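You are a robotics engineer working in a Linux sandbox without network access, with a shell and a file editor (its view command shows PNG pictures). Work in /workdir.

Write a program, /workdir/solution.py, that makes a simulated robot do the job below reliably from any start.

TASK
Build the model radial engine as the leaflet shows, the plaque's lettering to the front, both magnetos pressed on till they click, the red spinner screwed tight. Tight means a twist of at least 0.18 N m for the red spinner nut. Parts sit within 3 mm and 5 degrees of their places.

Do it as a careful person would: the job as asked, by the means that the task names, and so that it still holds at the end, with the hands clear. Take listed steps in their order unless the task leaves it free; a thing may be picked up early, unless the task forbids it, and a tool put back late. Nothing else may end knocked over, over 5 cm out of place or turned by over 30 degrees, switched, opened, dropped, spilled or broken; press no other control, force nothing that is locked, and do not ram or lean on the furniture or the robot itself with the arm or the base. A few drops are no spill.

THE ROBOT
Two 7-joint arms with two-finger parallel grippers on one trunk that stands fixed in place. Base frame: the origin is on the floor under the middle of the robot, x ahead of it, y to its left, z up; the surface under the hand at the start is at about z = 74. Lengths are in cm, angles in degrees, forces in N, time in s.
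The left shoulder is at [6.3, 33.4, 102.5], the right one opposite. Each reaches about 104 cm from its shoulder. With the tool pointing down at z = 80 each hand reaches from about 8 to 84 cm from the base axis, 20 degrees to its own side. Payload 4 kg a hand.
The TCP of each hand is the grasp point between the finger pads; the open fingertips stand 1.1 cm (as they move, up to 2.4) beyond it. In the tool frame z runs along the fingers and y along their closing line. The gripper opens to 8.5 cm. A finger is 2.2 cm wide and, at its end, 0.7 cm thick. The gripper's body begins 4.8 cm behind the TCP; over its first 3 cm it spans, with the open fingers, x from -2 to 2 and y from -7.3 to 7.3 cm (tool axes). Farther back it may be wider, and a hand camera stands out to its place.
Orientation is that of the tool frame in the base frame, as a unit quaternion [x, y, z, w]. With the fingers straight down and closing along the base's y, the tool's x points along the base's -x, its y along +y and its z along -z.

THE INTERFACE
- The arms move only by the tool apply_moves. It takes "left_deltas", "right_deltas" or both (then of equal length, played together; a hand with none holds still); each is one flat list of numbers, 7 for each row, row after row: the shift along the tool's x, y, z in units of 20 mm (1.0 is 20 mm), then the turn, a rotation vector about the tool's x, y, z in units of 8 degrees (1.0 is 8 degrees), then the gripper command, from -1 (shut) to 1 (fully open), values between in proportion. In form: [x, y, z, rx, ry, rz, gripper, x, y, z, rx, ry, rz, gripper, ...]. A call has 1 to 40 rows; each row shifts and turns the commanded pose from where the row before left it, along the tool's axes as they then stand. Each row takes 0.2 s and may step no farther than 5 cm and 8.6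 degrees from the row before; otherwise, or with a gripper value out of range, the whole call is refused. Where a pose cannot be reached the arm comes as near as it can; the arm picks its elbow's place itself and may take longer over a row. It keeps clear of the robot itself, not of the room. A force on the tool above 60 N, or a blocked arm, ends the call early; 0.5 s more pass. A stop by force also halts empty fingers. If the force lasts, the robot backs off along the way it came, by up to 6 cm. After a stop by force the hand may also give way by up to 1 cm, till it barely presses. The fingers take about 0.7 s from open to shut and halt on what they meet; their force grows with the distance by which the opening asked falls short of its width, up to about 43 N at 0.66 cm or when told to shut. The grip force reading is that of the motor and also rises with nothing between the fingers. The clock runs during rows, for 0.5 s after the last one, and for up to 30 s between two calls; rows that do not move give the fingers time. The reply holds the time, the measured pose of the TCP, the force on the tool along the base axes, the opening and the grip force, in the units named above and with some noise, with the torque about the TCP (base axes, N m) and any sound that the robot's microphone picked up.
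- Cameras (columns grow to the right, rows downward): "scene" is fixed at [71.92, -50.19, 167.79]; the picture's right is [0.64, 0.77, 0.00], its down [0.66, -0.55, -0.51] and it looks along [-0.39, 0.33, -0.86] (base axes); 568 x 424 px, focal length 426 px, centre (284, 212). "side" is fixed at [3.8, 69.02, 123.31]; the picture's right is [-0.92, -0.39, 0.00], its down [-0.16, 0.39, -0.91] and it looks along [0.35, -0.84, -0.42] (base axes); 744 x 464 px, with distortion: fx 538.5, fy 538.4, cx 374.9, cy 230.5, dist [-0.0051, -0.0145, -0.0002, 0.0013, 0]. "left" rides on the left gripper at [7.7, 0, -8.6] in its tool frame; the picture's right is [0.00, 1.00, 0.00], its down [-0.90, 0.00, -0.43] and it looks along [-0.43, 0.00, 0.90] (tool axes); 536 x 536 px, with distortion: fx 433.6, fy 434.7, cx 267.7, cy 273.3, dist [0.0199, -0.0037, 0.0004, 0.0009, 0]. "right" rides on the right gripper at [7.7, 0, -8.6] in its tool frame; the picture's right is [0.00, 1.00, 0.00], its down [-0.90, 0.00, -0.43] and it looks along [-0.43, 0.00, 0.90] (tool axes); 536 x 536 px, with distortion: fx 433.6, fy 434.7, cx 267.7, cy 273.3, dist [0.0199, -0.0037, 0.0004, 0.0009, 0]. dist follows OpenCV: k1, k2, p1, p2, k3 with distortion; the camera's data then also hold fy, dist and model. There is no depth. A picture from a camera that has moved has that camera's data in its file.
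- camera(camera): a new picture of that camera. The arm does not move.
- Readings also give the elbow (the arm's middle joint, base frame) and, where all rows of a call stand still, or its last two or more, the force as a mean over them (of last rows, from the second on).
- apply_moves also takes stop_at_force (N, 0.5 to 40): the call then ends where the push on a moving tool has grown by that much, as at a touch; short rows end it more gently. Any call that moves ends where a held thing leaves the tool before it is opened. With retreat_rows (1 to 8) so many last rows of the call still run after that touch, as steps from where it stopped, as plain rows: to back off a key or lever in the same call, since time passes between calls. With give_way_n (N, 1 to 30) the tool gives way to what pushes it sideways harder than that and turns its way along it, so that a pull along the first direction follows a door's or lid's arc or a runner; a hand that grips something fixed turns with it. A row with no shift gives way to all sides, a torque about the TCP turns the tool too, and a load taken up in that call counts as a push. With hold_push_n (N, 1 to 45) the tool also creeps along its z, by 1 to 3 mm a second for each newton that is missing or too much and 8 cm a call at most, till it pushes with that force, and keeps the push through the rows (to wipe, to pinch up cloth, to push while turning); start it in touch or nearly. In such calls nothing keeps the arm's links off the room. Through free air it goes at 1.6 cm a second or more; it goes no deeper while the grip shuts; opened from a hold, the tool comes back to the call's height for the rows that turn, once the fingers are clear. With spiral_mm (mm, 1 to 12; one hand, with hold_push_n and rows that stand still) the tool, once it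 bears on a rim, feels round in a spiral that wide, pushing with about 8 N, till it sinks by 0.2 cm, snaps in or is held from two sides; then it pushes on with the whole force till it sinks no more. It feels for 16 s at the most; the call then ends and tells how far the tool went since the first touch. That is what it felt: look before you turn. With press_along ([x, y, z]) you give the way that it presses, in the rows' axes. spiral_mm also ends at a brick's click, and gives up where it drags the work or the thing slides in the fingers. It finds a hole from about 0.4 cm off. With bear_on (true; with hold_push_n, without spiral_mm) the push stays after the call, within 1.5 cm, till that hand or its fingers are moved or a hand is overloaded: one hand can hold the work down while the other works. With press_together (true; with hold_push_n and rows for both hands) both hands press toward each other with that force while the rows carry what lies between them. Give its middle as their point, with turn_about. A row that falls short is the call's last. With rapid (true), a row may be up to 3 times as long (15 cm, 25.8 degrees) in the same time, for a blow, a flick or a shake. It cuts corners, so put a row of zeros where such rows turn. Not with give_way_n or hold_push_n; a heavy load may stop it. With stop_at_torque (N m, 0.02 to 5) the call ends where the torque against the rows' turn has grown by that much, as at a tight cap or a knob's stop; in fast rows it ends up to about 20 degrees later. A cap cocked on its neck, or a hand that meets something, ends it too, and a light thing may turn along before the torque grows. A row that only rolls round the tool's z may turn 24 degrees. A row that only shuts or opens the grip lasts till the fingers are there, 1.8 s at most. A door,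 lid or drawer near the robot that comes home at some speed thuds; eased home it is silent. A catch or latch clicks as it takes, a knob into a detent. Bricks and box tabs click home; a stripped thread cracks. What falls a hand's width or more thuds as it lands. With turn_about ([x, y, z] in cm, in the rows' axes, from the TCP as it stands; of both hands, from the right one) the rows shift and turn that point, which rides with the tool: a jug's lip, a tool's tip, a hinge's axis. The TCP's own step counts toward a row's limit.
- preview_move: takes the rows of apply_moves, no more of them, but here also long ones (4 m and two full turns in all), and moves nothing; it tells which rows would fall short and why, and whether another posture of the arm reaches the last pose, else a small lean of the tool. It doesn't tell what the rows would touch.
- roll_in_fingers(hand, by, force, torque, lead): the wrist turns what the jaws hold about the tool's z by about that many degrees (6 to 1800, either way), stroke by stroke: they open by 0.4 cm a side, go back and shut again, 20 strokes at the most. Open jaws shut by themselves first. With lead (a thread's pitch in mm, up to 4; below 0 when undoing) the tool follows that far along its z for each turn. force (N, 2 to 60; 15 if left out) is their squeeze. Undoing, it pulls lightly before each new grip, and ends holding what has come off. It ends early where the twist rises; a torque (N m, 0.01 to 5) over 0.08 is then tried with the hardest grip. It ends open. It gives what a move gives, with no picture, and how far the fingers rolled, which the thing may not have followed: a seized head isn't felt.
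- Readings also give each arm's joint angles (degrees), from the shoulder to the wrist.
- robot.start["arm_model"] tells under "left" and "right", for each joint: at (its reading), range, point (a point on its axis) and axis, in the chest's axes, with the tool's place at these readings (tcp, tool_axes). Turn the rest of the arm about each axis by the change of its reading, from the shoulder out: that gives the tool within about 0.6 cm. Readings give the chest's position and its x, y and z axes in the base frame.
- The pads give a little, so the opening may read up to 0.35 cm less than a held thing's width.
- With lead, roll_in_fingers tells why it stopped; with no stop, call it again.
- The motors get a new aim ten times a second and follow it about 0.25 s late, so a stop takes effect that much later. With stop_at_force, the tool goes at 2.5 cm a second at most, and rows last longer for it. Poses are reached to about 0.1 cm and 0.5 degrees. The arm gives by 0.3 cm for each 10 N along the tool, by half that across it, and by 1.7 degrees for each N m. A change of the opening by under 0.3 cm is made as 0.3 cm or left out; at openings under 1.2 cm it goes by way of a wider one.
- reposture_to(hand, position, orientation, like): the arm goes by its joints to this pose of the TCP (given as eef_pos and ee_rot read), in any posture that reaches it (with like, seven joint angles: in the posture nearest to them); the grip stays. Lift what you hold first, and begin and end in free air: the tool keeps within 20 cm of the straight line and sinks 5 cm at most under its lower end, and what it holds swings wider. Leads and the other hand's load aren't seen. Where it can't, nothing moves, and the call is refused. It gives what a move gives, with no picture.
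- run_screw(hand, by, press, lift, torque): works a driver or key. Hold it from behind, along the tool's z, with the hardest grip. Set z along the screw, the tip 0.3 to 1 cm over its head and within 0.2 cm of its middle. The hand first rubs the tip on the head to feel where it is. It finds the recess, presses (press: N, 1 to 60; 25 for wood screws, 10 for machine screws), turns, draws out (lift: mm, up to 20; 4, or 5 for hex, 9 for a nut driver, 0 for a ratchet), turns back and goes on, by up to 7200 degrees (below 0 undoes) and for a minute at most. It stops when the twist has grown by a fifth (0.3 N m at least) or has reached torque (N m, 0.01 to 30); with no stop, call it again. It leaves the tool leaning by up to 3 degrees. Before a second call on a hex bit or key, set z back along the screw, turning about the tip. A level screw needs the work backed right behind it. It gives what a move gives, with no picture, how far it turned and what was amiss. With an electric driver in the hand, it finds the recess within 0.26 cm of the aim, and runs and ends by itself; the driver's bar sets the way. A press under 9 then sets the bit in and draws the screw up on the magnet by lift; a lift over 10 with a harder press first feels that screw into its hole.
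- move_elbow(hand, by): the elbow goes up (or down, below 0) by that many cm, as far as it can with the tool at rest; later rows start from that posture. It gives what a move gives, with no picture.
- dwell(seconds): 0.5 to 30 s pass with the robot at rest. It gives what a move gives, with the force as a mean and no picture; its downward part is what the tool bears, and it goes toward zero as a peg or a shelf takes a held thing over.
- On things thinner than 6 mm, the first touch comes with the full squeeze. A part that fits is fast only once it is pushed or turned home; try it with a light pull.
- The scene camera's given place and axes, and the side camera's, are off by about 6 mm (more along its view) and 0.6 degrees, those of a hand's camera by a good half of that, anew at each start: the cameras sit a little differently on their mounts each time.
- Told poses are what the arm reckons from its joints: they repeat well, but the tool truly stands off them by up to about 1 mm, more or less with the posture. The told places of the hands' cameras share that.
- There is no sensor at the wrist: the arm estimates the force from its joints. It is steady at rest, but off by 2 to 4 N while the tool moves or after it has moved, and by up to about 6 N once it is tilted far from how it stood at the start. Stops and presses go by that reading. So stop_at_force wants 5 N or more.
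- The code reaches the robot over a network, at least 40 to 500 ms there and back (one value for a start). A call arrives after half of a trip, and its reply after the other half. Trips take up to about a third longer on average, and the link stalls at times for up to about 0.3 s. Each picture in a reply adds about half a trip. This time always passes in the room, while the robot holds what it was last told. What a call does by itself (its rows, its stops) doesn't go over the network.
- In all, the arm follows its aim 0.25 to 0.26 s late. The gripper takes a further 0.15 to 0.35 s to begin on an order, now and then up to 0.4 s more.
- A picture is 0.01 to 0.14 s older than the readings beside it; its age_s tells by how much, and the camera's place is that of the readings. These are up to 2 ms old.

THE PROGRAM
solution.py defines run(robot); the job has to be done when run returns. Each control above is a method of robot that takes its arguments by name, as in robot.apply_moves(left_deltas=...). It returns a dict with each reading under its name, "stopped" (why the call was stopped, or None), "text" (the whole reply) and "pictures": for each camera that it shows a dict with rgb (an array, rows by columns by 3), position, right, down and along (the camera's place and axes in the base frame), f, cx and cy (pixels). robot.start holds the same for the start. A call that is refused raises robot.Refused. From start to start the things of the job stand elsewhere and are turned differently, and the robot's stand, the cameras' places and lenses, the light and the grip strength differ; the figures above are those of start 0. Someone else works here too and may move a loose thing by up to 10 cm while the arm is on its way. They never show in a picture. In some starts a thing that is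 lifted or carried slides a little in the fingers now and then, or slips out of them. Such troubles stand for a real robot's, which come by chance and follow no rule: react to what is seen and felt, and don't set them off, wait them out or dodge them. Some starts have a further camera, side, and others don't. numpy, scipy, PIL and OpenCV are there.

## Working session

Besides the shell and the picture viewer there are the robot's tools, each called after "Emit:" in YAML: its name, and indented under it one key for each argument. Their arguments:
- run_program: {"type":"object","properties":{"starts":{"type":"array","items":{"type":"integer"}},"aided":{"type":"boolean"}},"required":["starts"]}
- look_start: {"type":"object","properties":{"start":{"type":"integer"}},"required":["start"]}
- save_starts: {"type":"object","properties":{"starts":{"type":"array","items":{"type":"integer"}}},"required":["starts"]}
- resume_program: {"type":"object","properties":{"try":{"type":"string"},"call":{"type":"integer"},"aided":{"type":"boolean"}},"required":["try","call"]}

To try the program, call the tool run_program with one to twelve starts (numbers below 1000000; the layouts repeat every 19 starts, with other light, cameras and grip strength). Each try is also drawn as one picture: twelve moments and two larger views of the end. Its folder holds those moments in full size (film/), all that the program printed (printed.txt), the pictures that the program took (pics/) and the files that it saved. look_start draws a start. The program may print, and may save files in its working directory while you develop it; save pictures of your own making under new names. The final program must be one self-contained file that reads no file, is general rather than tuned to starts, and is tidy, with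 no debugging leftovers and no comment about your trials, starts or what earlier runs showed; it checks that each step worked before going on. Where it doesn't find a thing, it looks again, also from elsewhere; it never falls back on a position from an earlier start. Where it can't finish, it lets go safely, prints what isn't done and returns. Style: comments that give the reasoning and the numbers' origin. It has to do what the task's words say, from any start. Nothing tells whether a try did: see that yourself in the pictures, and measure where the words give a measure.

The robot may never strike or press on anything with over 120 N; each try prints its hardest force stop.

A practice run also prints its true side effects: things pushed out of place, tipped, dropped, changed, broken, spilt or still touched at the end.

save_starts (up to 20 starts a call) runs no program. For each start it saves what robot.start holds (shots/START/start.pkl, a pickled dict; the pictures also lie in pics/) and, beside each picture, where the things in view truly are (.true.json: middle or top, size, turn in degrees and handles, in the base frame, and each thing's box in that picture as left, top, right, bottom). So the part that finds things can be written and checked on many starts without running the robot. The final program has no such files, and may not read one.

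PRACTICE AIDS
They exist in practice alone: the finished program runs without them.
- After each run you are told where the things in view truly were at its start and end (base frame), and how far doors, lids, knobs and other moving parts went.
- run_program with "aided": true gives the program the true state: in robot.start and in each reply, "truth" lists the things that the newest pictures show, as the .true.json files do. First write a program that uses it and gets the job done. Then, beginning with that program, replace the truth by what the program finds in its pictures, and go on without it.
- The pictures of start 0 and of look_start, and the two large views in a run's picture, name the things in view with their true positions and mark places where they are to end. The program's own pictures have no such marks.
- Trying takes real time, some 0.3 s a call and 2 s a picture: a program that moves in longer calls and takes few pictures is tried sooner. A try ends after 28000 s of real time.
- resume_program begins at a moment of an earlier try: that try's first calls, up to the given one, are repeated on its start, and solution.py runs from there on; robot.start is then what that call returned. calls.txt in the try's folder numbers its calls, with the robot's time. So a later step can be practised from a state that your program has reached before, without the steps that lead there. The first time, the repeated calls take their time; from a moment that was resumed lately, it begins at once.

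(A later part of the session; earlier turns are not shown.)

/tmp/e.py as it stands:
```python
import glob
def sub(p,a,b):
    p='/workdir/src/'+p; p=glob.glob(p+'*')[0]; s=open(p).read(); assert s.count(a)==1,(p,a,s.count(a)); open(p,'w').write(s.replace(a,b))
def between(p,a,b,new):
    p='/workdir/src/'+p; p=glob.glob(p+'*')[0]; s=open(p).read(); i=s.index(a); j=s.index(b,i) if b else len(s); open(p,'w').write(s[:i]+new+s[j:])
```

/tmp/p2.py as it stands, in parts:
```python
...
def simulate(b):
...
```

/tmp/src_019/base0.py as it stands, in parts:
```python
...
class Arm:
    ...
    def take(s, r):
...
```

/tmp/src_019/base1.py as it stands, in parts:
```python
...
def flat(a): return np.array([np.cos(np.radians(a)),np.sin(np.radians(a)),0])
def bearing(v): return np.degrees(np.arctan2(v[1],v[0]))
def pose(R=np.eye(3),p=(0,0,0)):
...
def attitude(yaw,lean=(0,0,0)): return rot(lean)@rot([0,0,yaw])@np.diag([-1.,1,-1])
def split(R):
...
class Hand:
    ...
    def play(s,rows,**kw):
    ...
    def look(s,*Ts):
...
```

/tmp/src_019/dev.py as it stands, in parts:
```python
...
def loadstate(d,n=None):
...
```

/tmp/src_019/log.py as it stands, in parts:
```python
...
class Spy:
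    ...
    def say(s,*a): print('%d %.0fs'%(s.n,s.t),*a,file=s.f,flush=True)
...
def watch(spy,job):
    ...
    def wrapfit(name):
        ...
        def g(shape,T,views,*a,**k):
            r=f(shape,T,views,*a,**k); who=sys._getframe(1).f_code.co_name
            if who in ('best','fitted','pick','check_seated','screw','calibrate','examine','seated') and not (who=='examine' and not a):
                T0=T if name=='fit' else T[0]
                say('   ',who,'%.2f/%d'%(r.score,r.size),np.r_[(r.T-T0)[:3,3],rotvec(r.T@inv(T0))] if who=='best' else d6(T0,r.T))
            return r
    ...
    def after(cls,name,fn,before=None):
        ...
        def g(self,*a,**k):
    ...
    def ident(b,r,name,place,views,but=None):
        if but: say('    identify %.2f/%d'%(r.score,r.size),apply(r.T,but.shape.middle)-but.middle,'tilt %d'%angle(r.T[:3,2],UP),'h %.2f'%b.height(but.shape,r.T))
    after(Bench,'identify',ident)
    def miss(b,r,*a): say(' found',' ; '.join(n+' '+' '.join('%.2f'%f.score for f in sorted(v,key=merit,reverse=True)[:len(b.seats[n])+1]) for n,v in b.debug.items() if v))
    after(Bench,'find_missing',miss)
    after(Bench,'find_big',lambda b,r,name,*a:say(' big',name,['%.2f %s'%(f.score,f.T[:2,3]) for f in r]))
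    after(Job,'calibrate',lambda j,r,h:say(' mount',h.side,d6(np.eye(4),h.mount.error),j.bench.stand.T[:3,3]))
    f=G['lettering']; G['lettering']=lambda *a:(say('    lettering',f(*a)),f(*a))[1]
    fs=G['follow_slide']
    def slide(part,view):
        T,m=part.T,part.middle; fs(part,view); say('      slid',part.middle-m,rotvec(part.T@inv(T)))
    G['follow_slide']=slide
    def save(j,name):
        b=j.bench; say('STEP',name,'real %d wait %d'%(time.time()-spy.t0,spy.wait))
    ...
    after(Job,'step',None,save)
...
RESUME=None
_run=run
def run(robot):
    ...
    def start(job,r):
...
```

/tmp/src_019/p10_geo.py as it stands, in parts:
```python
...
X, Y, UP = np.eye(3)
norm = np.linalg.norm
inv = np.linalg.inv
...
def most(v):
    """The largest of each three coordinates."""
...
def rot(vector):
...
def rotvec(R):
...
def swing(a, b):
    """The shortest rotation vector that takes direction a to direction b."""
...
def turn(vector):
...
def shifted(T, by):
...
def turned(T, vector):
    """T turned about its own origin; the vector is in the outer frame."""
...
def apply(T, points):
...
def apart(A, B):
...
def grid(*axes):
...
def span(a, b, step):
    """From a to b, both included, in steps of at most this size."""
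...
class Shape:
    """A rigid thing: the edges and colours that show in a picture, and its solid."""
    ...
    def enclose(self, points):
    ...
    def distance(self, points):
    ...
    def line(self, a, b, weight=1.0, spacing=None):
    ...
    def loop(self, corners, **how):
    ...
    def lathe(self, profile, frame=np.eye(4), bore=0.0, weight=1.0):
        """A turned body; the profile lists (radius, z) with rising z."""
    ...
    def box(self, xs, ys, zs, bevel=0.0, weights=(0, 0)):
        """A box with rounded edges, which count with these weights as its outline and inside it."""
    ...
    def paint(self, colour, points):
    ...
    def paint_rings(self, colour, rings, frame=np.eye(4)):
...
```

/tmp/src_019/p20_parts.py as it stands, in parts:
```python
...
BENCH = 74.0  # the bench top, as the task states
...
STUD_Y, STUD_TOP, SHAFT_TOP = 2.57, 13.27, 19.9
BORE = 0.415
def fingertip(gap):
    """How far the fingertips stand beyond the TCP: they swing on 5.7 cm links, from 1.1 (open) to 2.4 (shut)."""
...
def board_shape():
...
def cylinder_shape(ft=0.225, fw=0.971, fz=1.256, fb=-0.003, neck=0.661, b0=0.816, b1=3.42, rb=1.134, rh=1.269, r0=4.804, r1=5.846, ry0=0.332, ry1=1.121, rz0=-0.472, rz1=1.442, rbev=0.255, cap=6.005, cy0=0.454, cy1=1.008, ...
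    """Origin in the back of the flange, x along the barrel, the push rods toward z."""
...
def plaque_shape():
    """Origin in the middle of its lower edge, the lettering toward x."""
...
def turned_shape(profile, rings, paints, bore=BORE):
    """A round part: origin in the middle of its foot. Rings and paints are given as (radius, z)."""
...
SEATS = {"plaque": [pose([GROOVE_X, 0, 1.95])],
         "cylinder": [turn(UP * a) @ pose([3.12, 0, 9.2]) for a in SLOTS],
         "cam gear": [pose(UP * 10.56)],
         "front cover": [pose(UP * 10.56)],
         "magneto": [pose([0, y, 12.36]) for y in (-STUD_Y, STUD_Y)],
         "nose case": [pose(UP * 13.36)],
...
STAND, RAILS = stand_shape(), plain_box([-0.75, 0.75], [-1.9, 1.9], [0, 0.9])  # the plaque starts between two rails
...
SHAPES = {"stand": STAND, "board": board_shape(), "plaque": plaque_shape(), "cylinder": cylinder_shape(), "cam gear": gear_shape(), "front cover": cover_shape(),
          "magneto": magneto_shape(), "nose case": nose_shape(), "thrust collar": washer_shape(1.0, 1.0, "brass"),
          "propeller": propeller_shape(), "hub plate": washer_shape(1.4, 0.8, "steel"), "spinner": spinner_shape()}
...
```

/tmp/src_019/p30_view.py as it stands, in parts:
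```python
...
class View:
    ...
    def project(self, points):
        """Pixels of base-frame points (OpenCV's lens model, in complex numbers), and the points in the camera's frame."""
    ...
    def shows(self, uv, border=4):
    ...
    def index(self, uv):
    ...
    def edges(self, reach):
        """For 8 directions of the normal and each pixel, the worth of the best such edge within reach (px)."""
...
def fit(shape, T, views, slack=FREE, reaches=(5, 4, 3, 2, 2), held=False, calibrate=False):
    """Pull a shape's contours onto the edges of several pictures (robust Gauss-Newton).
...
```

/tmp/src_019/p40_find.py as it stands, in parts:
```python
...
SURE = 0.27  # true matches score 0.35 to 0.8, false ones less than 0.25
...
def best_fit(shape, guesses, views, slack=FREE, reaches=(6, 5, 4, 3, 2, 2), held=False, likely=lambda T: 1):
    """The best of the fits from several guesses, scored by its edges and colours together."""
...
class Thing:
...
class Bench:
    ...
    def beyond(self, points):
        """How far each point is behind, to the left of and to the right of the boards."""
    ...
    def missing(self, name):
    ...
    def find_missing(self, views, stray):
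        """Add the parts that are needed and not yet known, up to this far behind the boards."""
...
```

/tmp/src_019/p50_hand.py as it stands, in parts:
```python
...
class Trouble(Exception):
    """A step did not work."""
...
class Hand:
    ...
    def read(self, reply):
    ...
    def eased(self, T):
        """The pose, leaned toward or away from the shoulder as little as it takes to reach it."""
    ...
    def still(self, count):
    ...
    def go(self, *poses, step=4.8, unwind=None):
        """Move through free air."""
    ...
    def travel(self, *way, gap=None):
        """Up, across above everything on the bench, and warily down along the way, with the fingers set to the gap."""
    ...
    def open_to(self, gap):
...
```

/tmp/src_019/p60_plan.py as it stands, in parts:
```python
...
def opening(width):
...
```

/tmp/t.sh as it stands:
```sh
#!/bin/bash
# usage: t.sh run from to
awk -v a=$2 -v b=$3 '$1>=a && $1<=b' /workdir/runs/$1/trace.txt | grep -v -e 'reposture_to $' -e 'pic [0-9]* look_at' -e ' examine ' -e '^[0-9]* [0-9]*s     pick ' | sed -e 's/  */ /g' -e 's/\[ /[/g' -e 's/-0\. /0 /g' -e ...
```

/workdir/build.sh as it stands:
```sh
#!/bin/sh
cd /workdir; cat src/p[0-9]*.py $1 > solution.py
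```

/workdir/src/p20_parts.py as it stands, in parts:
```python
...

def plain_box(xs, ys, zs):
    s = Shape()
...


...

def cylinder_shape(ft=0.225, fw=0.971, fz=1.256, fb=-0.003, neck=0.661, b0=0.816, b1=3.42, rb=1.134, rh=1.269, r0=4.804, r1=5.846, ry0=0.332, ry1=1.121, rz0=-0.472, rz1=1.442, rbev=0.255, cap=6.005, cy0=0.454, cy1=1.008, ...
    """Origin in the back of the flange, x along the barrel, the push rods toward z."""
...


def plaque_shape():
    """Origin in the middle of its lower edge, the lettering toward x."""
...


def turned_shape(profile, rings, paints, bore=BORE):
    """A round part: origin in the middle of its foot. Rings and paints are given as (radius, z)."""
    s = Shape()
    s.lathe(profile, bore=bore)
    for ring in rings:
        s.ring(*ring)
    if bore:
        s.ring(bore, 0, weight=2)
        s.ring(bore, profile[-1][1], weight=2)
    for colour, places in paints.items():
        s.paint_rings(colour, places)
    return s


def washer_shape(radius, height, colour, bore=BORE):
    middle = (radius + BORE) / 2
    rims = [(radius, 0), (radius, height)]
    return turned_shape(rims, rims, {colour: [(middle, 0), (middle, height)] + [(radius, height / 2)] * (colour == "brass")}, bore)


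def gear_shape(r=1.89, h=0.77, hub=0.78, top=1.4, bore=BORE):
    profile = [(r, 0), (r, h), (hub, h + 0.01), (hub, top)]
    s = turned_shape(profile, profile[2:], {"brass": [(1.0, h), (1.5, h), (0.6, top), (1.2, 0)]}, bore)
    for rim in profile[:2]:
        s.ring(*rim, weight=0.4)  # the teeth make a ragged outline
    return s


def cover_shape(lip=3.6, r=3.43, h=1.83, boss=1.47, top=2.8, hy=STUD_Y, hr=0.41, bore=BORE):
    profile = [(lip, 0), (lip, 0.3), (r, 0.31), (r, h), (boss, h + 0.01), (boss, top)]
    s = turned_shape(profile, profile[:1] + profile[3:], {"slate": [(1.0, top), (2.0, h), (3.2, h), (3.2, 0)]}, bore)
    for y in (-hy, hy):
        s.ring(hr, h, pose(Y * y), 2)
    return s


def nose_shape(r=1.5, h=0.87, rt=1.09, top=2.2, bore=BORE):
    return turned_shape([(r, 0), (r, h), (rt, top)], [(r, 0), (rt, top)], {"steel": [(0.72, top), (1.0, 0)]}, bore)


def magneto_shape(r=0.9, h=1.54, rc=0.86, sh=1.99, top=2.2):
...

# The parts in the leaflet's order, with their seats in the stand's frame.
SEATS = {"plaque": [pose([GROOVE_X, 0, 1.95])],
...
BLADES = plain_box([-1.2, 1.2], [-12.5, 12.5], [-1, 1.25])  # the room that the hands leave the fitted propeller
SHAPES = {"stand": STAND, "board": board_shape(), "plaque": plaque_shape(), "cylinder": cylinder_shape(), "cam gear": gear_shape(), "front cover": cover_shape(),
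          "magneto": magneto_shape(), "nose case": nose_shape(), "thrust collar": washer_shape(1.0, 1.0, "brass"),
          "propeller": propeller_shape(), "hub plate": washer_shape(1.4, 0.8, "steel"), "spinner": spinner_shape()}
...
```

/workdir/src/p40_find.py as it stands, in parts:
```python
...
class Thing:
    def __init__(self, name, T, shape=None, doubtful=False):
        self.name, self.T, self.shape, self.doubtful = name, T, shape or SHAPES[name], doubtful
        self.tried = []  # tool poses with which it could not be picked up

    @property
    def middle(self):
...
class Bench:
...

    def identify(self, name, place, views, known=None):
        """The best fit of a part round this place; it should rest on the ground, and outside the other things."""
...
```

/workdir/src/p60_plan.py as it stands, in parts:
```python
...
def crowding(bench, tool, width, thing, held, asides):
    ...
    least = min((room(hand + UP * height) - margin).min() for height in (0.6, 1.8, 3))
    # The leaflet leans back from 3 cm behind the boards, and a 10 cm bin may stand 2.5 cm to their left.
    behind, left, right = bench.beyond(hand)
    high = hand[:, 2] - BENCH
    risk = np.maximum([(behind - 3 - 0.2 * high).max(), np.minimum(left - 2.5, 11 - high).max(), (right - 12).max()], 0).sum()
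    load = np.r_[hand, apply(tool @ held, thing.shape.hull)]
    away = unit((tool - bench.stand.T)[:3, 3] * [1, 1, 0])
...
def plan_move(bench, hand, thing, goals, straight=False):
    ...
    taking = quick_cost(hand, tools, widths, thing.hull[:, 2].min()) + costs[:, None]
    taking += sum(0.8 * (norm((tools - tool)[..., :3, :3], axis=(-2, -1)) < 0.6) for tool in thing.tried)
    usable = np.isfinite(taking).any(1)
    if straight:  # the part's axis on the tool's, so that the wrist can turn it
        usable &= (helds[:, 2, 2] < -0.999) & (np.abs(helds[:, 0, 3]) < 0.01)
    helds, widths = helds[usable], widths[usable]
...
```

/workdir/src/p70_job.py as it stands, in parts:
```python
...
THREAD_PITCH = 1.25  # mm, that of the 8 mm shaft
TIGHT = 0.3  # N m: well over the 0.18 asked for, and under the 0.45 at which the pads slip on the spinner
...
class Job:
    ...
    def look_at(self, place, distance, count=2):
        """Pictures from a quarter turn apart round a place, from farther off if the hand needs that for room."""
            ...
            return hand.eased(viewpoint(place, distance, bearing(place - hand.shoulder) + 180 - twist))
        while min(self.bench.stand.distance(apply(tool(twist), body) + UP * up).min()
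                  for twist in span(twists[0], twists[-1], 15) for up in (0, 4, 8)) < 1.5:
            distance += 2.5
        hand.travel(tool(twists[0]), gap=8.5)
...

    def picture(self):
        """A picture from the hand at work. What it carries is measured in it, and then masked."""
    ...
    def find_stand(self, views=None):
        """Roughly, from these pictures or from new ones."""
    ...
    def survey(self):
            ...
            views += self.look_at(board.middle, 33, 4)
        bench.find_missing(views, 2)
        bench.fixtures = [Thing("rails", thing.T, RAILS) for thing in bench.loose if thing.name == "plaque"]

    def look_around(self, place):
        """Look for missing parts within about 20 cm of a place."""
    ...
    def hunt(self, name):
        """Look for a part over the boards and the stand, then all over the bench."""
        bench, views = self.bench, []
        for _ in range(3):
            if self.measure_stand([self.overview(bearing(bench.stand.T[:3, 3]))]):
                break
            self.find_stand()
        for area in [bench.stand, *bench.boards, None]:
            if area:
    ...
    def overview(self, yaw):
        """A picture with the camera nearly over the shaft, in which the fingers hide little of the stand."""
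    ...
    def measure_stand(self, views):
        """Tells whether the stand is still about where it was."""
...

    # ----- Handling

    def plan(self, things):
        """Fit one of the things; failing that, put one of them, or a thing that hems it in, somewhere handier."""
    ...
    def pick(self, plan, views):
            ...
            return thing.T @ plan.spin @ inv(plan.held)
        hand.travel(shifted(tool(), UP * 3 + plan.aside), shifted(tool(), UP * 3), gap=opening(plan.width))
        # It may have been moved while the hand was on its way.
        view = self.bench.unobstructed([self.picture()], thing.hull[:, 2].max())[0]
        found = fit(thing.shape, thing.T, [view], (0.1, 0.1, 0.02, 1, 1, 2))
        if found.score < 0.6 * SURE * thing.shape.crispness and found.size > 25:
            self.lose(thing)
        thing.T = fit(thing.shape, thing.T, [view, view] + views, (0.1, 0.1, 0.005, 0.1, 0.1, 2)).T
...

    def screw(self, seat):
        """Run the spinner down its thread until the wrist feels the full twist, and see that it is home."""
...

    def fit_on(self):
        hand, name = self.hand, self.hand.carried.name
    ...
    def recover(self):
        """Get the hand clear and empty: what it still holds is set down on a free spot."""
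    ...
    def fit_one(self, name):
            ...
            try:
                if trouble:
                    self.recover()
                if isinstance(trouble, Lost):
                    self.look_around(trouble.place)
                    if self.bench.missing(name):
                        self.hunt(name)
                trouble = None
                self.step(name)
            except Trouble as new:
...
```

View /workdir/v/a.png

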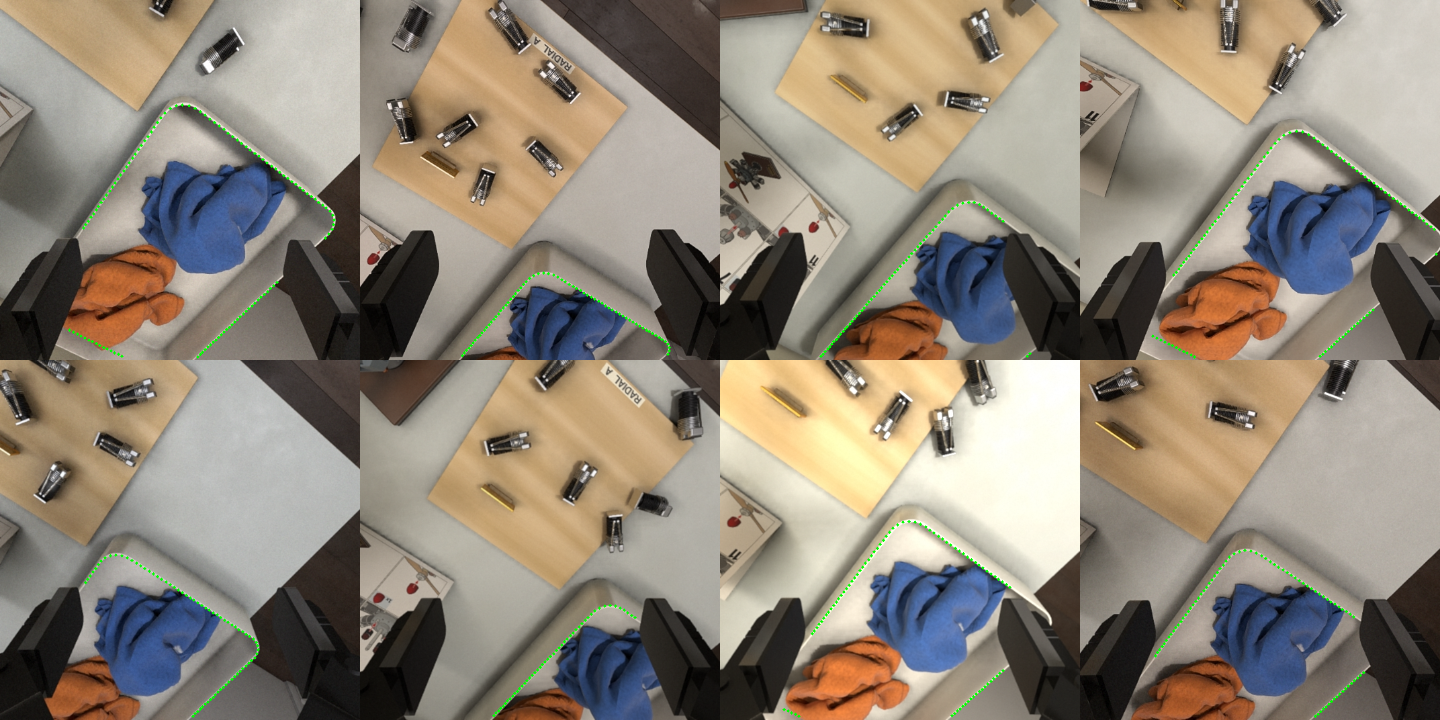

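```bash
cd /workdir
cat > /tmp/m.py <<'E'
exec(open('/tmp/e.py').read())
between('p20','def cylinder_shape','def plaque_shape','''def cylinder_shape():
    """Origin in the back of the flange, x along the barrel, the push rods toward z."""
    s = Shape(0.14)
    s.box([0, 0.225], [-0.971, 0.971], [-1.256, 1.256], 0, (2, 2))
    axis, fins, head_end = turn(Y * 90), 1.134, 4.804
    s.lathe([(0.661, 0.225), (0.661, 0.816)], axis, weight=0.5)
    s.lathe([(fins, 0.816), (fins, 3.42)], axis, weight=0.6)  # the fins make a ragged outline
    s.lathe([(1.269, 3.42), (1.269, head_end)], axis, weight=0.6)
    s.ring(fins, 0.816, axis, 0.4)
    for side in (-1, 1):
        s.box([head_end, 5.846], [side * 0.332, side * 1.121], [-0.472, 1.442], 0.255, (0.8, 0))  # rocker box
        s.box([5.846, 6.005], [side * 0.454, side * 1.008], [-0.26, 1.227], 0.04, (1.2, 0))  # its dark lid
        s.box([0.768, 0.948], [side * 0.127, side * 0.402], [0.9, 1.45], 0.03, (1.2, 0))  # tappet
        foot, rod = np.array([0.948, side * 0.294, 1.293]), np.array([3.856, side * 0.436, 0.032])
        s.lathe([(0.123, 0), (0.123, norm(rod))], pose(foot, rot(swing(UP, rod))))
    s.paint_rings("black", [(fins, x) for x in (1.1, 1.7, 2.3, 2.9)], axis)
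    s.paint("steel", np.r_[grid([5.1, 5.3, 5.5], [-0.85, -0.6, 0.6, 0.85], [-0.472, 1.442]),
                           grid([5.1, 5.5], [-1.121, 1.121], [0, 0.5, 1])])
    return s


''')
between('p20','def turned_shape','# The parts in the leaflet','''def turned_shape(profile, rings, paints, bore=BORE):
    """A round part: origin in the middle of its foot. Rings and paints are given as (radius, z)."""
    s = Shape()
    s.lathe(profile, bore=bore)
    for ring in rings:
        s.ring(*ring)
    if bore:
        s.ring(bore, 0, weight=2)
        s.ring(bore, profile[-1][1], weight=2)
    for colour, places in paints.items():
        s.paint_rings(colour, places)
    return s


def washer_shape(radius, height, colour):
    middle, rims = (radius + BORE) / 2, [(radius, 0), (radius, height)]
    painted = [(middle, 0), (middle, height)] + [(radius, height / 2)] * (colour == "brass")
    return turned_shape(rims, rims, {colour: painted})


def gear_shape():
    profile = [(1.89, 0), (1.89, 0.77), (0.78, 0.78), (0.78, 1.4)]
    s = turned_shape(profile, profile[2:], {"brass": [(1.0, 0.77), (1.5, 0.77), (0.6, 1.4), (1.2, 0)]})
    for rim in profile[:2]:
        s.ring(*rim, weight=0.4)  # the teeth make a ragged outline
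    return s


def cover_shape():
    profile = [(3.6, 0), (3.6, 0.3), (3.43, 0.31), (3.43, 1.83), (1.47, 1.84), (1.47, 2.8)]
    s = turned_shape(profile, profile[:1] + profile[3:], {"slate": [(1.0, 2.8), (2.0, 1.83), (3.2, 1.83), (3.2, 0)]})
    for y in (-STUD_Y, STUD_Y):
        s.ring(0.41, 1.83, pose(Y * y), 2)
    return s


def nose_shape():
    profile = [(1.5, 0), (1.5, 0.87), (1.09, 2.2)]
    return turned_shape(profile, profile[::2], {"steel": [(0.72, 2.2), (1.0, 0)]})


def magneto_shape():
    profile = [(0.9, 0), (0.9, 1.54), (0.86, 1.55), (0.86, 1.99), (0.65, 2.125), (0.2, 2.2)]
    paints = {"black": [(0.9, 0.4), (0.9, 0.9)], "maroon": [(0.3, 2.2), (0.86, 1.99), (0.86, 1.6)]}
    return turned_shape(profile, profile[:2] + profile[3:4], paints, 0)


def spinner_shape():
    band = [(1.368, 0), (1.368, 0.9)]
    dome = [(1.353, 0.91), (1.321, 1.4), (1.231, 1.85), (1.09, 2.25), (0.887, 2.6), (0.627, 2.9), (0.389, 3.1), (0.05, 3.2)]
    s = turned_shape(band + dome, [band[0], (0.4, 0)], {"red": dome[:-1] + [(1.368, 0.3), (1.0, 0)]}, 0)
    s.dome(band + dome[:1])
    s.dome(dome)
    return s


def propeller_shape():
    """The blades lie along y."""
    s = washer_shape(1.4, 1.4, "brown")
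    s.crispness = 0.6  # rounded wood on wood
    # Along a blade: distance from the hub, half the width, and how far one edge rises and the other sinks.
    stations = [(1.4, 0.71, 0.32), (3.2, 0.75, 0.5), (6.5, 1.14, 0.54), (10.5, 0.97, 0.25), (11.8, 0.68, 0.2), (12.5, 0.15, 0)]
    for side in (-1, 1):
        for edge in (-1, 1):
            rim = [(side * edge * wide, side * y, 0.71 - edge * rise) for y, wide, rise in stations]
            s.enclose(rim)
            for a, b in zip(rim, rim[1:]):
                s.line(a, b, 0.7, 0.4)
        s.paint("brown", grid([-0.3, 0.3], side * span(2, 11, 0.7), [0.9]))
        s.paint("yellow", grid([-0.25, 0, 0.25], side * span(11.55, 12.05, 0.15), [0.9]))
    s.solids.append(lambda p: np.maximum(most(np.abs(p - UP * 0.7) - [0.9, 12.5, 0.2]), 0.5 - np.abs(p[..., 1])))
    return s


''')
sub('p20','''def plain_box''','''def tub_shape():
    """The tub of rags beside the kit, of which only the rim shows well."""
    s = Shape(0.7)
    s.box([-20.2, 20.2], [-14.2, 14.2], [0, 8.7])
    s.loop([np.sign(flat(corner + 45)) * [17, 11, 0] + 3 * flat(corner + a) + UP * 8.8
            for corner in range(0, 360, 90) for a in range(0, 91, 15)])
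    return s


def plain_box''')
sub('p20','''SHAPES = {"stand": STAND, "board": board_shape(), "plaque": plaque_shape(), "cylinder": cylinder_shape(), "cam gear": gear_shape(), "front cover": cover_shape(),
''','''SHAPES = {"board": board_shape(), "tub": tub_shape(),
          "plaque": plaque_shape(), "cylinder": cylinder_shape(), "cam gear": gear_shape(), "front cover": cover_shape(),
''')
sub('p40','''    def identify(self''','''    def find_tub(self, views):
        """Slide the tub's rim over the pictures of the bench beside the boards; where it fits, the hands keep off."""
        shape = SHAPES["tub"]
        places = grid(self.front + np.arange(20, 65, 0.7), np.arange(20, 85, 0.7), [BENCH])
        places = places[np.abs(self.beyond(places)[1] - shape.half[1] - 5) < 7]
        rim, run, score, count = places[:, None] + shape.edges[::3, :3], shape.edges[::3, 3:6], 0, 20
        for view in views:
            uv, maps = view.project(rim)[0], view.edges(4)
            direction = np.round(bearing(view.project(rim + 0.1 * run)[0] - uv) / 22.5 + 4).astype(int) % 8
            score = score + (maps.take(view.index(uv) + direction * maps[0].size, mode="clip") * view.shows(uv)).sum(1)
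            count = count + view.shows(uv).sum(1)
        best = places[np.argsort((0.35 * count - score) / np.sqrt(count))[:8]]  # by chance a sample scores under 0.35
        found = max((fit(shape, pose(place), views, (1, 1, 0.02, 1e-3, 1e-3, 2), (7, 5, 4, 3, 2)) for place in best), key=merit)
        if found.score > 1.3 * SURE:
            self.fixtures.append(Thing("tub", found.T))

    def identify(self''')
sub('p40','''        self.tried = []  # tool poses with which it could not be picked up
''','''        self.tried = []  # tool poses with which it could not be picked up
        self.blocked = []  # and those on the way to which the hand met something
''')
sub('p60','''    taking += sum(0.8 * (norm((tools - tool)[..., :3, :3], axis=(-2, -1)) < 0.6) for tool in thing.tried)
''','''    taking += sum(0.8 * (norm((tools - tool)[..., :3, :3], axis=(-2, -1)) < 0.6) for tool in thing.tried)
    for tool in thing.blocked:  # no grip that points and closes within 25 degrees of that one
        taking[np.abs((tools * tool)[..., :3, 1:3].sum(-2)).min(-1) > 0.9] = np.inf
''')
sub('p60','''    # The leaflet leans back from 3 cm behind the boards, and a 10 cm bin may stand 2.5 cm to their left.
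    behind, left, right = bench.beyond(hand)
    high = hand[:, 2] - BENCH
    risk = np.maximum([(behind - 3 - 0.2 * high).max(), np.minimum(left - 2.5, 11 - high).max(), (right - 12).max()], 0).sum()
''','''    # The leaflet leans back from 3 cm behind the boards, and a wall stands some way to their right.
    behind, _, right = bench.beyond(hand)
    risk = np.maximum([(behind - 3 - 0.2 * (hand[:, 2] - BENCH)).max(), (right - 12).max()], 0).sum()
''')
sub('p70','''        while min(self.bench.stand.distance(apply(tool(twist), body) + UP * up).min()
                  for twist in span(twists[0], twists[-1], 15) for up in (0, 4, 8)) < 1.5:
''','''        while min(thing.distance(apply(tool(twist), body) + UP * up).min() for thing in [self.bench.stand, *self.bench.fixtures]
                  for twist in span(twists[0], twists[-1], 15) for up in (0, 4, 8)) < 1.5:
''')
sub('p70','''        bench.find_missing(views, 2)
        bench.fixtures = [Thing(''','''        bench.find_tub([view for view in views if view.mount is left.mount])
        bench.find_missing(views, 2)
        bench.fixtures += [Thing(''')
sub('p70','''        for _ in range(3):
            if self.measure_stand([self.overview(bearing(bench.stand.T[:3, 3]))]):
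                break
            self.find_stand()
        for area in''','''        self.check_stand()
        for area in''')
sub('p70','''    # ----- Handling
''','''    def check_stand(self):
        """See whether the stand has been moved, and if so where to."""
        for _ in range(3):
            if self.measure_stand([self.overview(bearing(self.bench.stand.T[:3, 3]))]):
                return
            self.find_stand()

    def propeller_twist(self, view):
        """How far the fitted propeller has turned: a glance at this picture, and if that leaves a doubt a proper look."""
        def measured(views, angles):
            home = self.bench.stand.T @ SEATS["propeller"][0]
            found = best_fit(SHAPES["propeller"], [turned(home, UP * a) for a in angles], views, (0.02, 0.02, 0.02, 0.01, 0.01, 10))
            return rotvec(inv(home) @ found.T)[2], found.score > 0.8 * SURE
        twist, seen = measured([view], range(-8, 9, 4))
        if abs(twist) > 2.5 or not seen:
            twist, seen = measured(self.look_at(apply(self.bench.stand.T, UP * 16), 25), range(-90, 90, 4))
        return twist * seen

    # ----- Handling
''')
sub('p70','''        hand.travel(shifted(tool(), UP * 3 + plan.aside), shifted(tool(), UP * 3), gap=opening(plan.width))
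''','''        try:
            hand.travel(shifted(tool(), UP * 3 + plan.aside), shifted(tool(), UP * 3), gap=opening(plan.width))
        except Trouble:
            thing.blocked.append(tool())
            raise
''')
between('p70','    def screw(self','    def fit_on','''    def straighten_propeller(self, twist):
        """Fingers that close round a blade, where it is widest, turn it to their middle from 20 degrees off."""
        hand = self.hand
        for aim in span(twist, 0, 20)[1:]:
            hub = self.bench.stand.T @ SEATS["propeller"][0] @ turn(UP * aim)
            tools = [pose([0, y, 1.2], attitude(yaw)) for y in (-6.5, 6.5) for yaw in (-90, 90)]
            hand.travel(hand.eased(min((hub @ tool for tool in tools), key=hand.strain)), gap=8.5)
            hand.close_slowly(2.3)
            hand.open_to(4)

    def screw(self, seat):
        """Run the spinner down its thread until the wrist feels the full twist, and see that it is home."""
        hand, shape, stand = self.hand, self.hand.carried.shape, self.bench.stand
        above = (hand.T @ hand.carried.T - stand.T @ seat)[2, 3]
        grip, torque, tight = shifted(hand.T, -stand.T[:3, 3]), TIGHT, False
        hand.carried = None
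        for _ in range(12):
            way = -1 if tight else 1  # back it off if it is tight too soon, or on a crooked propeller
            reply = hand.read(self.robot.roll_in_fingers(
                hand=hand.side, by=240 + 600 * way, force=15, lead=way * THREAD_PITCH, torque=torque))
            hand.command, tight = hand.gap / 4.25 - 1, way > 0 and "rose to the torque" in reply["text"]
            home, view = stand.T @ seat, self.picture()
            guesses = [shifted(home, UP * z) for z in (above, max(above - 0.29 * way, 0))]
            above = (best_fit(shape, guesses, [view], (0.02, 0.02, 0.5, 0.01, 0.01, 0.01), (4, 3, 2, 2)).T - home)[2, 3]
            twist = self.propeller_twist(view)
            if tight and above < 0.25 and abs(twist) < 4:
                hand.go(shifted(hand.T, UP * 4), step=1)
                return
            if not tight and abs(twist) > 2.5:
                self.straighten_propeller(twist)
            if not tight and above < 0.05:
                torque = 0.8 * TIGHT  # weak fingers may slip before they feel the full twist
            # The fingertips follow the thread by up to 0.36 cm in one go; on the hub plate they would drag the propeller.
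            grip[2, 3] = seat[2, 3] + fingertip(2.8) + max(above, 0.25) + 0.4
            if apart(hand.T, view.tool) > 1:
                self.check_stand()
                hand.travel(shifted(grip, stand.T[:3, 3]), gap=4.2)
            hand.go(shifted(grip, stand.T[:3, 3]))
        raise Trouble("it does not come tight")

''')
sub('p70','''                if trouble:
                    self.recover()
                if isinstance(trouble, Lost):
                    self.look_around(trouble.place)
                    if self.bench.missing(name):
                        self.hunt(name)
''','''                if trouble:
                    self.recover()
                    self.check_stand()
                if isinstance(trouble, Lost):
                    self.look_around(trouble.place)
                    if self.bench.missing(name):
                        self.hunt(name)
''')
sub('p50','''    def picture(self)''','''    def close_slowly(self, gap):
        self.command = gap / 4.25 - 1
        self.play([[0] * 6 + [min(width / 4.25 - 1, 1)] for width in span(self.gap, gap, 0.4)] + self.still(3))

    def picture(self)''')
E
python3 /tmp/m.py; cat > /tmp/a.py <<'E'
exec(open('/tmp/p2.py').read().split("if __name__")[0])
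L,job=loadstate('/workdir/runs/019_start54'); b=job.bench
t0=time.time(); b.find_tub([L[k]['view'] for k in range(24) if L[k]['side']=='left']); print(time.time()-t0,b.fixtures[-1].T[:3,3])
t0=time.time(); b.find_missing([L[k]['view'] for k in range(24)],20); print(time.time()-t0,[(t.name,t.middle,t.tilt) for t in b.loose[-1:]],{n:[round(f.score,2) for f in v] for n,v in b.debug.items()})
print(simulate(b))
E
OMP_NUM_THREADS=1 python3 /tmp/a.py
```

```text
2.012984037399292 [68.527 44.05  73.993]
6.096637487411499 [('propeller', array([ 61.477, -42.387,  74.762]), np.float64(0.9380302783843583))] {'stand': [], 'board': [], 'propeller': [np.float64(0.9)], 'front cover': [], 'spinner': [], 'cylinder': [], 'magneto': [], 'cam gear': [], 'plaque': [], 'thrust collar': [], 'nose case': [], 'hub plate': []}
pla r c1.5 w5.6 d0.8 5>6; cyl l c2.5 w2.3 d0.8 0>0; cyl l c2.5 w2.3 d0.8 11>11 e9:h3+13; cyl l c2.1 w2.3 d0.8 11>12 e8:h3+11; cyl r c2.1 w2.3 d0.1 12>11; cyl l c2.1 w2.3 d0.8 12>11; [relay 87>0 r c3.3 w6.0 d0.4 -39>48 e0:h1+19]; cyl l c2.4 w2.3 d0.8 12>12; [relay 94>28 l c5.2 w6.0 d0.4 -5>61]; cyl r c1.8 w2.3 d0.8 12>12; cam r c2.4 w3.8 d0.1 29>29; fro r c1.6 w7.2 d0.5 29>29; mag r c1.2 w1.8 d0.5 -12>-11; mag r c1.3 w1.8 d0.5 -12>-12; nos r c1.2 w3.0 d0.4 0>0; thr r c1.2 w2.0 d0.4 -5>-5; pro r c2.4 w2.8 d0.7 -6>-5; hub r c1.6 w2.8 d0.2 -10>-11 e9:h3+9; spi r c2.7 w2.8 d0.4 -27>0
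```

```bash
cd /workdir; cat > /tmp/m.py <<'E'
exec(open('/tmp/e.py').read())
sub('log','''    fs=G['follow_slide']
''','''    after(Job,'propeller_twist',lambda j,r,v:say('    twist %.1f'%r))
    after(Hand,'close_slowly',lambda h,r,g:say('    closed',h.gap,h.force))
    after(Bench,'find_tub',lambda b,r,v:say(' tub',[t.T[:2,3]-[b.front,0] for t in b.fixtures]))
    if FAULT:
        a=FAULT[int(abs(spy.start['left_eef_pos'][0])*100)%len(FAULT)]; print('injected twist',a)
        sg=G['seat_goals']; G['seat_goals']=lambda b,n:[(g@turn(UP*a*(n=='propeller')),c,s) for g,c,s in sg(b,n)]
    fs=G['follow_slide']
''')
sub('log',"'examine','seated')","'examine','measured')")
sub('log',"_run=run","FAULT=(0,12,-35,7)\n_run=run")
E
python3 /tmp/m.py; ./build.sh src/log.py; python3 -c "import ast;ast.parse(open('solution.py').read())"; python3 -m pyflakes solution.py 2>&1 | head; rm -rf /tmp/src_020; cp -r src /tmp/src_020
```

```text
python3.13: No module named pyflakes
```

Emit:
run_program:
  starts: [73,74,79,83,85,67]

```text
start 73: the program ran to its end; ended at 2420 s after 762 calls; force stops 0; side effects: none; picture: runs/020_start73/film.png
truly, at the start (base frame, cm): engine stand middle [42.2, -10.8, 83.9], turned -81.0 degrees; engine cylinder middle [29.6, 24.6, 76.3], turned -38.0 degrees; engine cylinder middle [28.5, 14.5, 76.3], turned -123.0 degrees; engine cylinder middle [20.3, 4.3, 75.3], turned -96.0 degrees; engine cylinder middle [40.0, 22.1, 76.3], turned -171.0 degrees; engine cylinder middle [41.8, 12.1, 76.3], turned 83.0 degrees; engine cylinder middle [39.4, 3.9, 76.3], turned -79.0 degrees; engine cylinder middle [41.6, 31.7, 75.3], turned -15.0 degrees; brass plaque middle [47.1, 9.7, 76.2], turned -91.0 degrees; cam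 gear middle [45.0, -37.5, 75.6], turned -80.0 degrees; front cover middle [44.2, -29.2, 76.3], turned -9.0 degrees; nose case middle [46.4, -43.1, 76.0], turned 16.0 degrees; thrust collar middle [37.4, -39.8, 75.4], turned 159.0 degrees; wooden propeller middle [61.4, -42.4, 74.7], turned 96.0 degrees; hub plate middle [29.1, -27.0, 75.3], turned -85.0 degrees; magneto middle [36.3, -29.7, 76.0], turned 54.0 degrees
truly, at the end (base frame, cm): engine stand middle [42.2, -10.9, 83.9], turned -81.0 degrees; engine cylinder middle [50.5, -9.5, 83.3], turned 9.0 degrees; engine cylinder middle [39.6, -13.9, 83.3], turned -145.0 degrees; engine cylinder middle [44.1, -16.5, 83.3], turned -94.0 degrees; engine cylinder middle [47.5, -5.2, 83.3], turned 60.0 degrees; engine cylinder middle [38.7, -8.8, 83.3], turned 163.0 degrees; engine cylinder middle [42.3, -4.9, 83.3], turned 112.0 degrees; engine cylinder middle [49.0, -14.6, 83.3], turned -42.0 degrees; brass plaque middle [34.7, -12.0, 77.3], turned -81.0 degrees; cam gear middle [44.5, -10.5, 85.3], turned -32.0 degrees; front cover middle [44.5, -10.5, 86.0], turned -81.0 degrees; nose case middle [44.5, -10.5, 88.5], turned 116.0 degrees; thrust collar middle [44.5, -10.5, 90.1], turned -157.0 degrees; wooden propeller middle [44.5, -10.5, 91.3], turned -81.0 degrees; hub plate middle [44.5, -10.5, 92.4], turned -47.0 degrees; magneto middle [44.1, -8.0, 87.6], turned 152.0 degrees
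0 injected twist -35
105 plaque: it is not down on its seat
471 front cover: it does not go over the studs
761 The engine is built.

start 74: the simulator could not run this start; take another

start 79: the simulator could not run this start; take another

start 83: the simulator could not run this start; take another

start 85: the program ran to its end; ended at 2129 s after 615 calls; force stops 0; side effects: none; picture: runs/020_start85/film.png
truly, at the start (base frame, cm): engine stand middle [62.1, -3.5, 83.9], turned -88.0 degrees; engine cylinder middle [43.8, 24.7, 76.1], turned 23.0 degrees; engine cylinder middle [49.6, 15.8, 76.3], turned -25.0 degrees; engine cylinder middle [49.0, 8.6, 76.3], turned 31.0 degrees; engine cylinder middle [43.1, 34.1, 75.3], turned 32.0 degrees; engine cylinder middle [67.4, 29.2, 76.3], turned -47.0 degrees; engine cylinder middle [73.2, 10.0, 76.3], turned 114.0 degrees; engine cylinder middle [61.5, 7.9, 76.3], turned 35.0 degrees; brass plaque middle [67.6, 14.5, 76.2], turned -90.0 degrees; cam gear middle [67.5, -34.4, 75.6], turned 82.0 degrees; front cover middle [66.0, -25.6, 76.3], turned -91.0 degrees; nose case middle [65.8, -41.9, 76.0], turned -91.0 degrees; thrust collar middle [51.5, -28.7, 75.4], turned -123.0 degrees; wooden propeller middle [73.9, -33.3, 75.6], turned -91.0 degrees; hub plate middle [50.8, -18.6, 74.8], turned 136.0 degrees; magneto middle [58.4, -24.5, 76.0], turned -91.0 degrees
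truly, at the end (base frame, cm): engine stand middle [62.2, -3.5, 83.9], turned -88.0 degrees; engine cylinder middle [68.4, -8.0, 83.3], turned -50.0 degrees; engine cylinder middle [63.3, -9.3, 83.3], turned -101.0 degrees; engine cylinder middle [59.0, -1.0, 83.3], turned 156.0 degrees; engine cylinder middle [70.6, -3.2, 83.3], turned 2.0 degrees; engine cylinder middle [59.2, -6.2, 83.3], turned -153.0 degrees; engine cylinder middle [68.2, 1.4, 83.3], turned 53.0 degrees; engine cylinder middle [63.0, 2.5, 83.3], turned 104.0 degrees; brass plaque middle [54.6, -3.7, 77.3], turned -89.0 degrees; cam gear middle [64.5, -3.4, 85.3], turned 88.0 degrees; front cover middle [64.5, -3.4, 86.0], turned -88.0 degrees; nose case middle [64.5, -3.4, 88.5], turned 0.0 degrees; thrust collar middle [64.6, -3.4, 90.1], turned -96.0 degrees; wooden propeller middle [64.5, -3.4, 91.3], turned -88.0 degrees; hub plate middle [64.6, -3.4, 92.4], turned -21.0 degrees; magneto middle [64.6, -6.0, 87.6], turned -146.0 degrees
0 injected twist 0
546 hub plate: it has swung in the fingers
613 The engine is built.

start 67: the program ran to its end; ended at 2658 s after 803 calls; force stops 0; side effects: none; picture: runs/020_start67/film.png
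truly, at the start (base frame, cm): engine stand middle [48.1, 8.0, 83.9], turned -112.0 degrees; engine cylinder middle [47.1, 21.3, 76.3], turned -7.0 degrees; engine cylinder middle [63.2, 27.6, 75.3], turned -85.0 degrees; engine cylinder middle [34.7, 49.9, 75.3], turned 174.0 degrees; engine cylinder middle [42.0, 31.2, 76.3], turned 125.0 degrees; engine cylinder middle [33.2, 22.8, 76.3], turned -174.0 degrees; engine cylinder middle [33.1, 32.9, 76.3], turned -111.0 degrees; engine cylinder middle [52.1, 42.4, 76.3], turned 95.0 degrees; brass plaque middle [52.6, 29.5, 76.2], turned -90.0 degrees; cam gear middle [48.3, -18.5, 75.6], turned -90.0 degrees; front cover middle [48.3, -9.5, 76.3], turned -90.0 degrees; nose case middle [50.2, -25.0, 76.0], turned -118.0 degrees; thrust collar middle [51.2, -30.9, 75.0], turned 179.0 degrees; wooden propeller middle [56.3, -17.0, 75.6], turned -90.0 degrees; hub plate middle [31.0, -28.8, 75.3], turned -106.0 degrees; magneto middle [40.6, -8.5, 76.0], turned -90.0 degrees
truly, at the end (base frame, cm): engine stand middle [48.1, 8.0, 83.9], turned -112.0 degrees; engine cylinder middle [44.3, 6.7, 83.3], turned -176.0 degrees; engine cylinder middle [55.9, 4.9, 83.3], turned -22.0 degrees; engine cylinder middle [52.1, 1.3, 83.3], turned -73.0 degrees; engine cylinder middle [55.6, 10.1, 83.3], turned 30.0 degrees; engine cylinder middle [46.2, 11.6, 83.3], turned 133.0 degrees; engine cylinder middle [51.3, 13.1, 83.3], turned 81.0 degrees; engine cylinder middle [46.9, 2.1, 83.3], turned -125.0 degrees; brass plaque middle [41.0, 10.8, 77.3], turned -112.0 degrees; cam gear middle [50.3, 7.1, 85.3], turned 95.0 degrees; front cover middle [50.3, 7.1, 86.0], turned 68.0 degrees; nose case middle [50.3, 7.1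, 88.5], turned -73.0 degrees; thrust collar middle [50.3, 7.1, 90.1], turned 9.0 degrees; wooden propeller middle [50.3, 7.1, 91.3], turned -111.0 degrees; hub plate middle [50.3, 7.1, 92.4], turned -8.0 degrees; magneto middle [51.2, 9.5, 87.6], turned 70.0 degrees
0 injected twist 0
318 cylinder: a finger landed on something
335 cylinder: a finger landed on something
352 cylinder: a finger landed on something
369 cylinder: a finger landed on something
386 cylinder: a finger landed on something
403 cylinder: a finger landed on something
420 cylinder: a finger landed on something
437 cylinder: a finger landed on something
454 cylinder: a finger landed on something
801 The engine is built.
```

```bash
cd /workdir; for r in 74 79 83; do echo $r $(ls runs/020_start$r | wc -l) $(ls runs/020_start$r/pics 2>/dev/null| wc -l) $(tail -1 runs/020_start$r/trace.txt 2>/dev/null | cut -c1-100); done; ls -la --time-style=full-iso runs/020_start74 | head; tail -qn1 runs/020_start{73,85,67}/trace.txt; /tmp/t.sh 020_start73 76 130 130 | grep -v -e ' best ' -e 'pic '
```

```text
74 5 56 68 150s tub [array([48.91, 53.72])]
79 5 56 67 139s tub [array([48.66, 53.7 ])]
83 5 56 67 135s tub [array([48.35, 49.12])]
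total 144
drwxr-xr-x  4 agent agent   4096 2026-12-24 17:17:21.149390249 +0000 .
drwxr-xr-x 55 agent agent   4096 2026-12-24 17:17:45.669391146 +0000 ..
drwxr-xr-x  2 agent agent   4096 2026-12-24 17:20:05.685396263 +0000 .link
-rw-r--r--  1 agent agent  13149 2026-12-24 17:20:05.720444179 +0000 log.json
drwxr-xr-x  2 agent agent   4096 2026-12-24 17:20:05.681359552 +0000 pics
-rw-r--r--  1 agent agent     19 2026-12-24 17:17:12.721389941 +0000 printed.txt
-rw-r--r--  1 agent agent 104434 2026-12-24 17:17:11.568545830 +0000 solution.py
-rw-r--r--  1 agent agent   1305 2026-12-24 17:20:08.389396362 +0000 trace.txt
762 2420s END real 4348 wait 3569 {'apply_moves': 2510, 'reposture_to': 114, 'camera': 378, 'roll_in_fingers': 565} 193
615 2129s END real 3883 wait 3089 {'apply_moves': 2112, 'reposture_to': 69, 'camera': 343, 'roll_in_fingers': 564} 165
803 2658s END real 4477 wait 3618 {'apply_moves': 2563, 'reposture_to': 132, 'camera': 383, 'roll_in_fingers': 538} 206
79 identify 0.60/412 [0.05 0.2 0.11] tilt 4 h 0.01
79 lettering 0.009240352
79 lettering 0.06982498
79 plan plaque [47.16 9.87 76.28] tilt 4 right c1.6 w5.6 lean 1>6 held [-0.18 0 2.87] seat [10.08 0 ]
84 feel pick False left [-0.05 0.04 -0.08] F [-1.1 0.5 0.2] gap 6.39
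88 fitted 0.70/526 [-0.22 -0.1 -0.02 0 0 0.2 ]
92 fitted 0.62/673 [0 0 0.01 0 0 -0.05]
93 feel lower False left [0.02 0.04 -0.02] F [-0.5 -1.1 1.5] gap 5.59
94 < stopped in row 18 (right hand): force
94 feel lower True left [-0.05 -0.03 0.23] F [-1.7 0.9 1.1] gap 5.59
95 < stopped in row 4 (right hand): force
95 feel came_to_rest True left [-0.04 -0.03 0.83] F [-0.5 -0.1 1.2] gap 5.59
105 fitted 0.58/906 [-0.04 0.01 0.03 0 0 0.07]
105 check_seated 0.43/310 [0.07 0 0.04 -0.08 0.23 -0.03]
105 check_seated 0.65/319 [-0.06 0.01 -0.09 0.17 4.74 0.14]
105 PRINT plaque: it is not down on its seat
107 feel recover False left [0.02 0 0.12] F [-0.9 0.4 1.1] gap 8.51
110 fitted 0.75/403 [0.05 0.03 -0.02 0 0. -0.02]
110 STEP plaque real 964 wait 311
110 plan plaque [34.72 -11.98 77.22] tilt 4 right c1.2 w5.6 lean -4>0 held [0. 0 2.88] seat [10.08 0 ]
119 identify 0.55/404 [-0.01 0.02 0.07] tilt 4 h 0.17
119 lettering 0.09150886
119 lettering 0.011933165
119 plan plaque [34.71 -11.95 77.29] tilt 4 right c1.2 w5.6 lean -4>0 held [0. 0 2.88] seat [10.08 0 ]
123 feel pick False left [-0.09 -0.03 0 ] F [-0.9 -1.1 1. ] gap 6.44
127 fitted 0.73/398 [-0.02 -0.02 -0.01 0 0 0.01]
```

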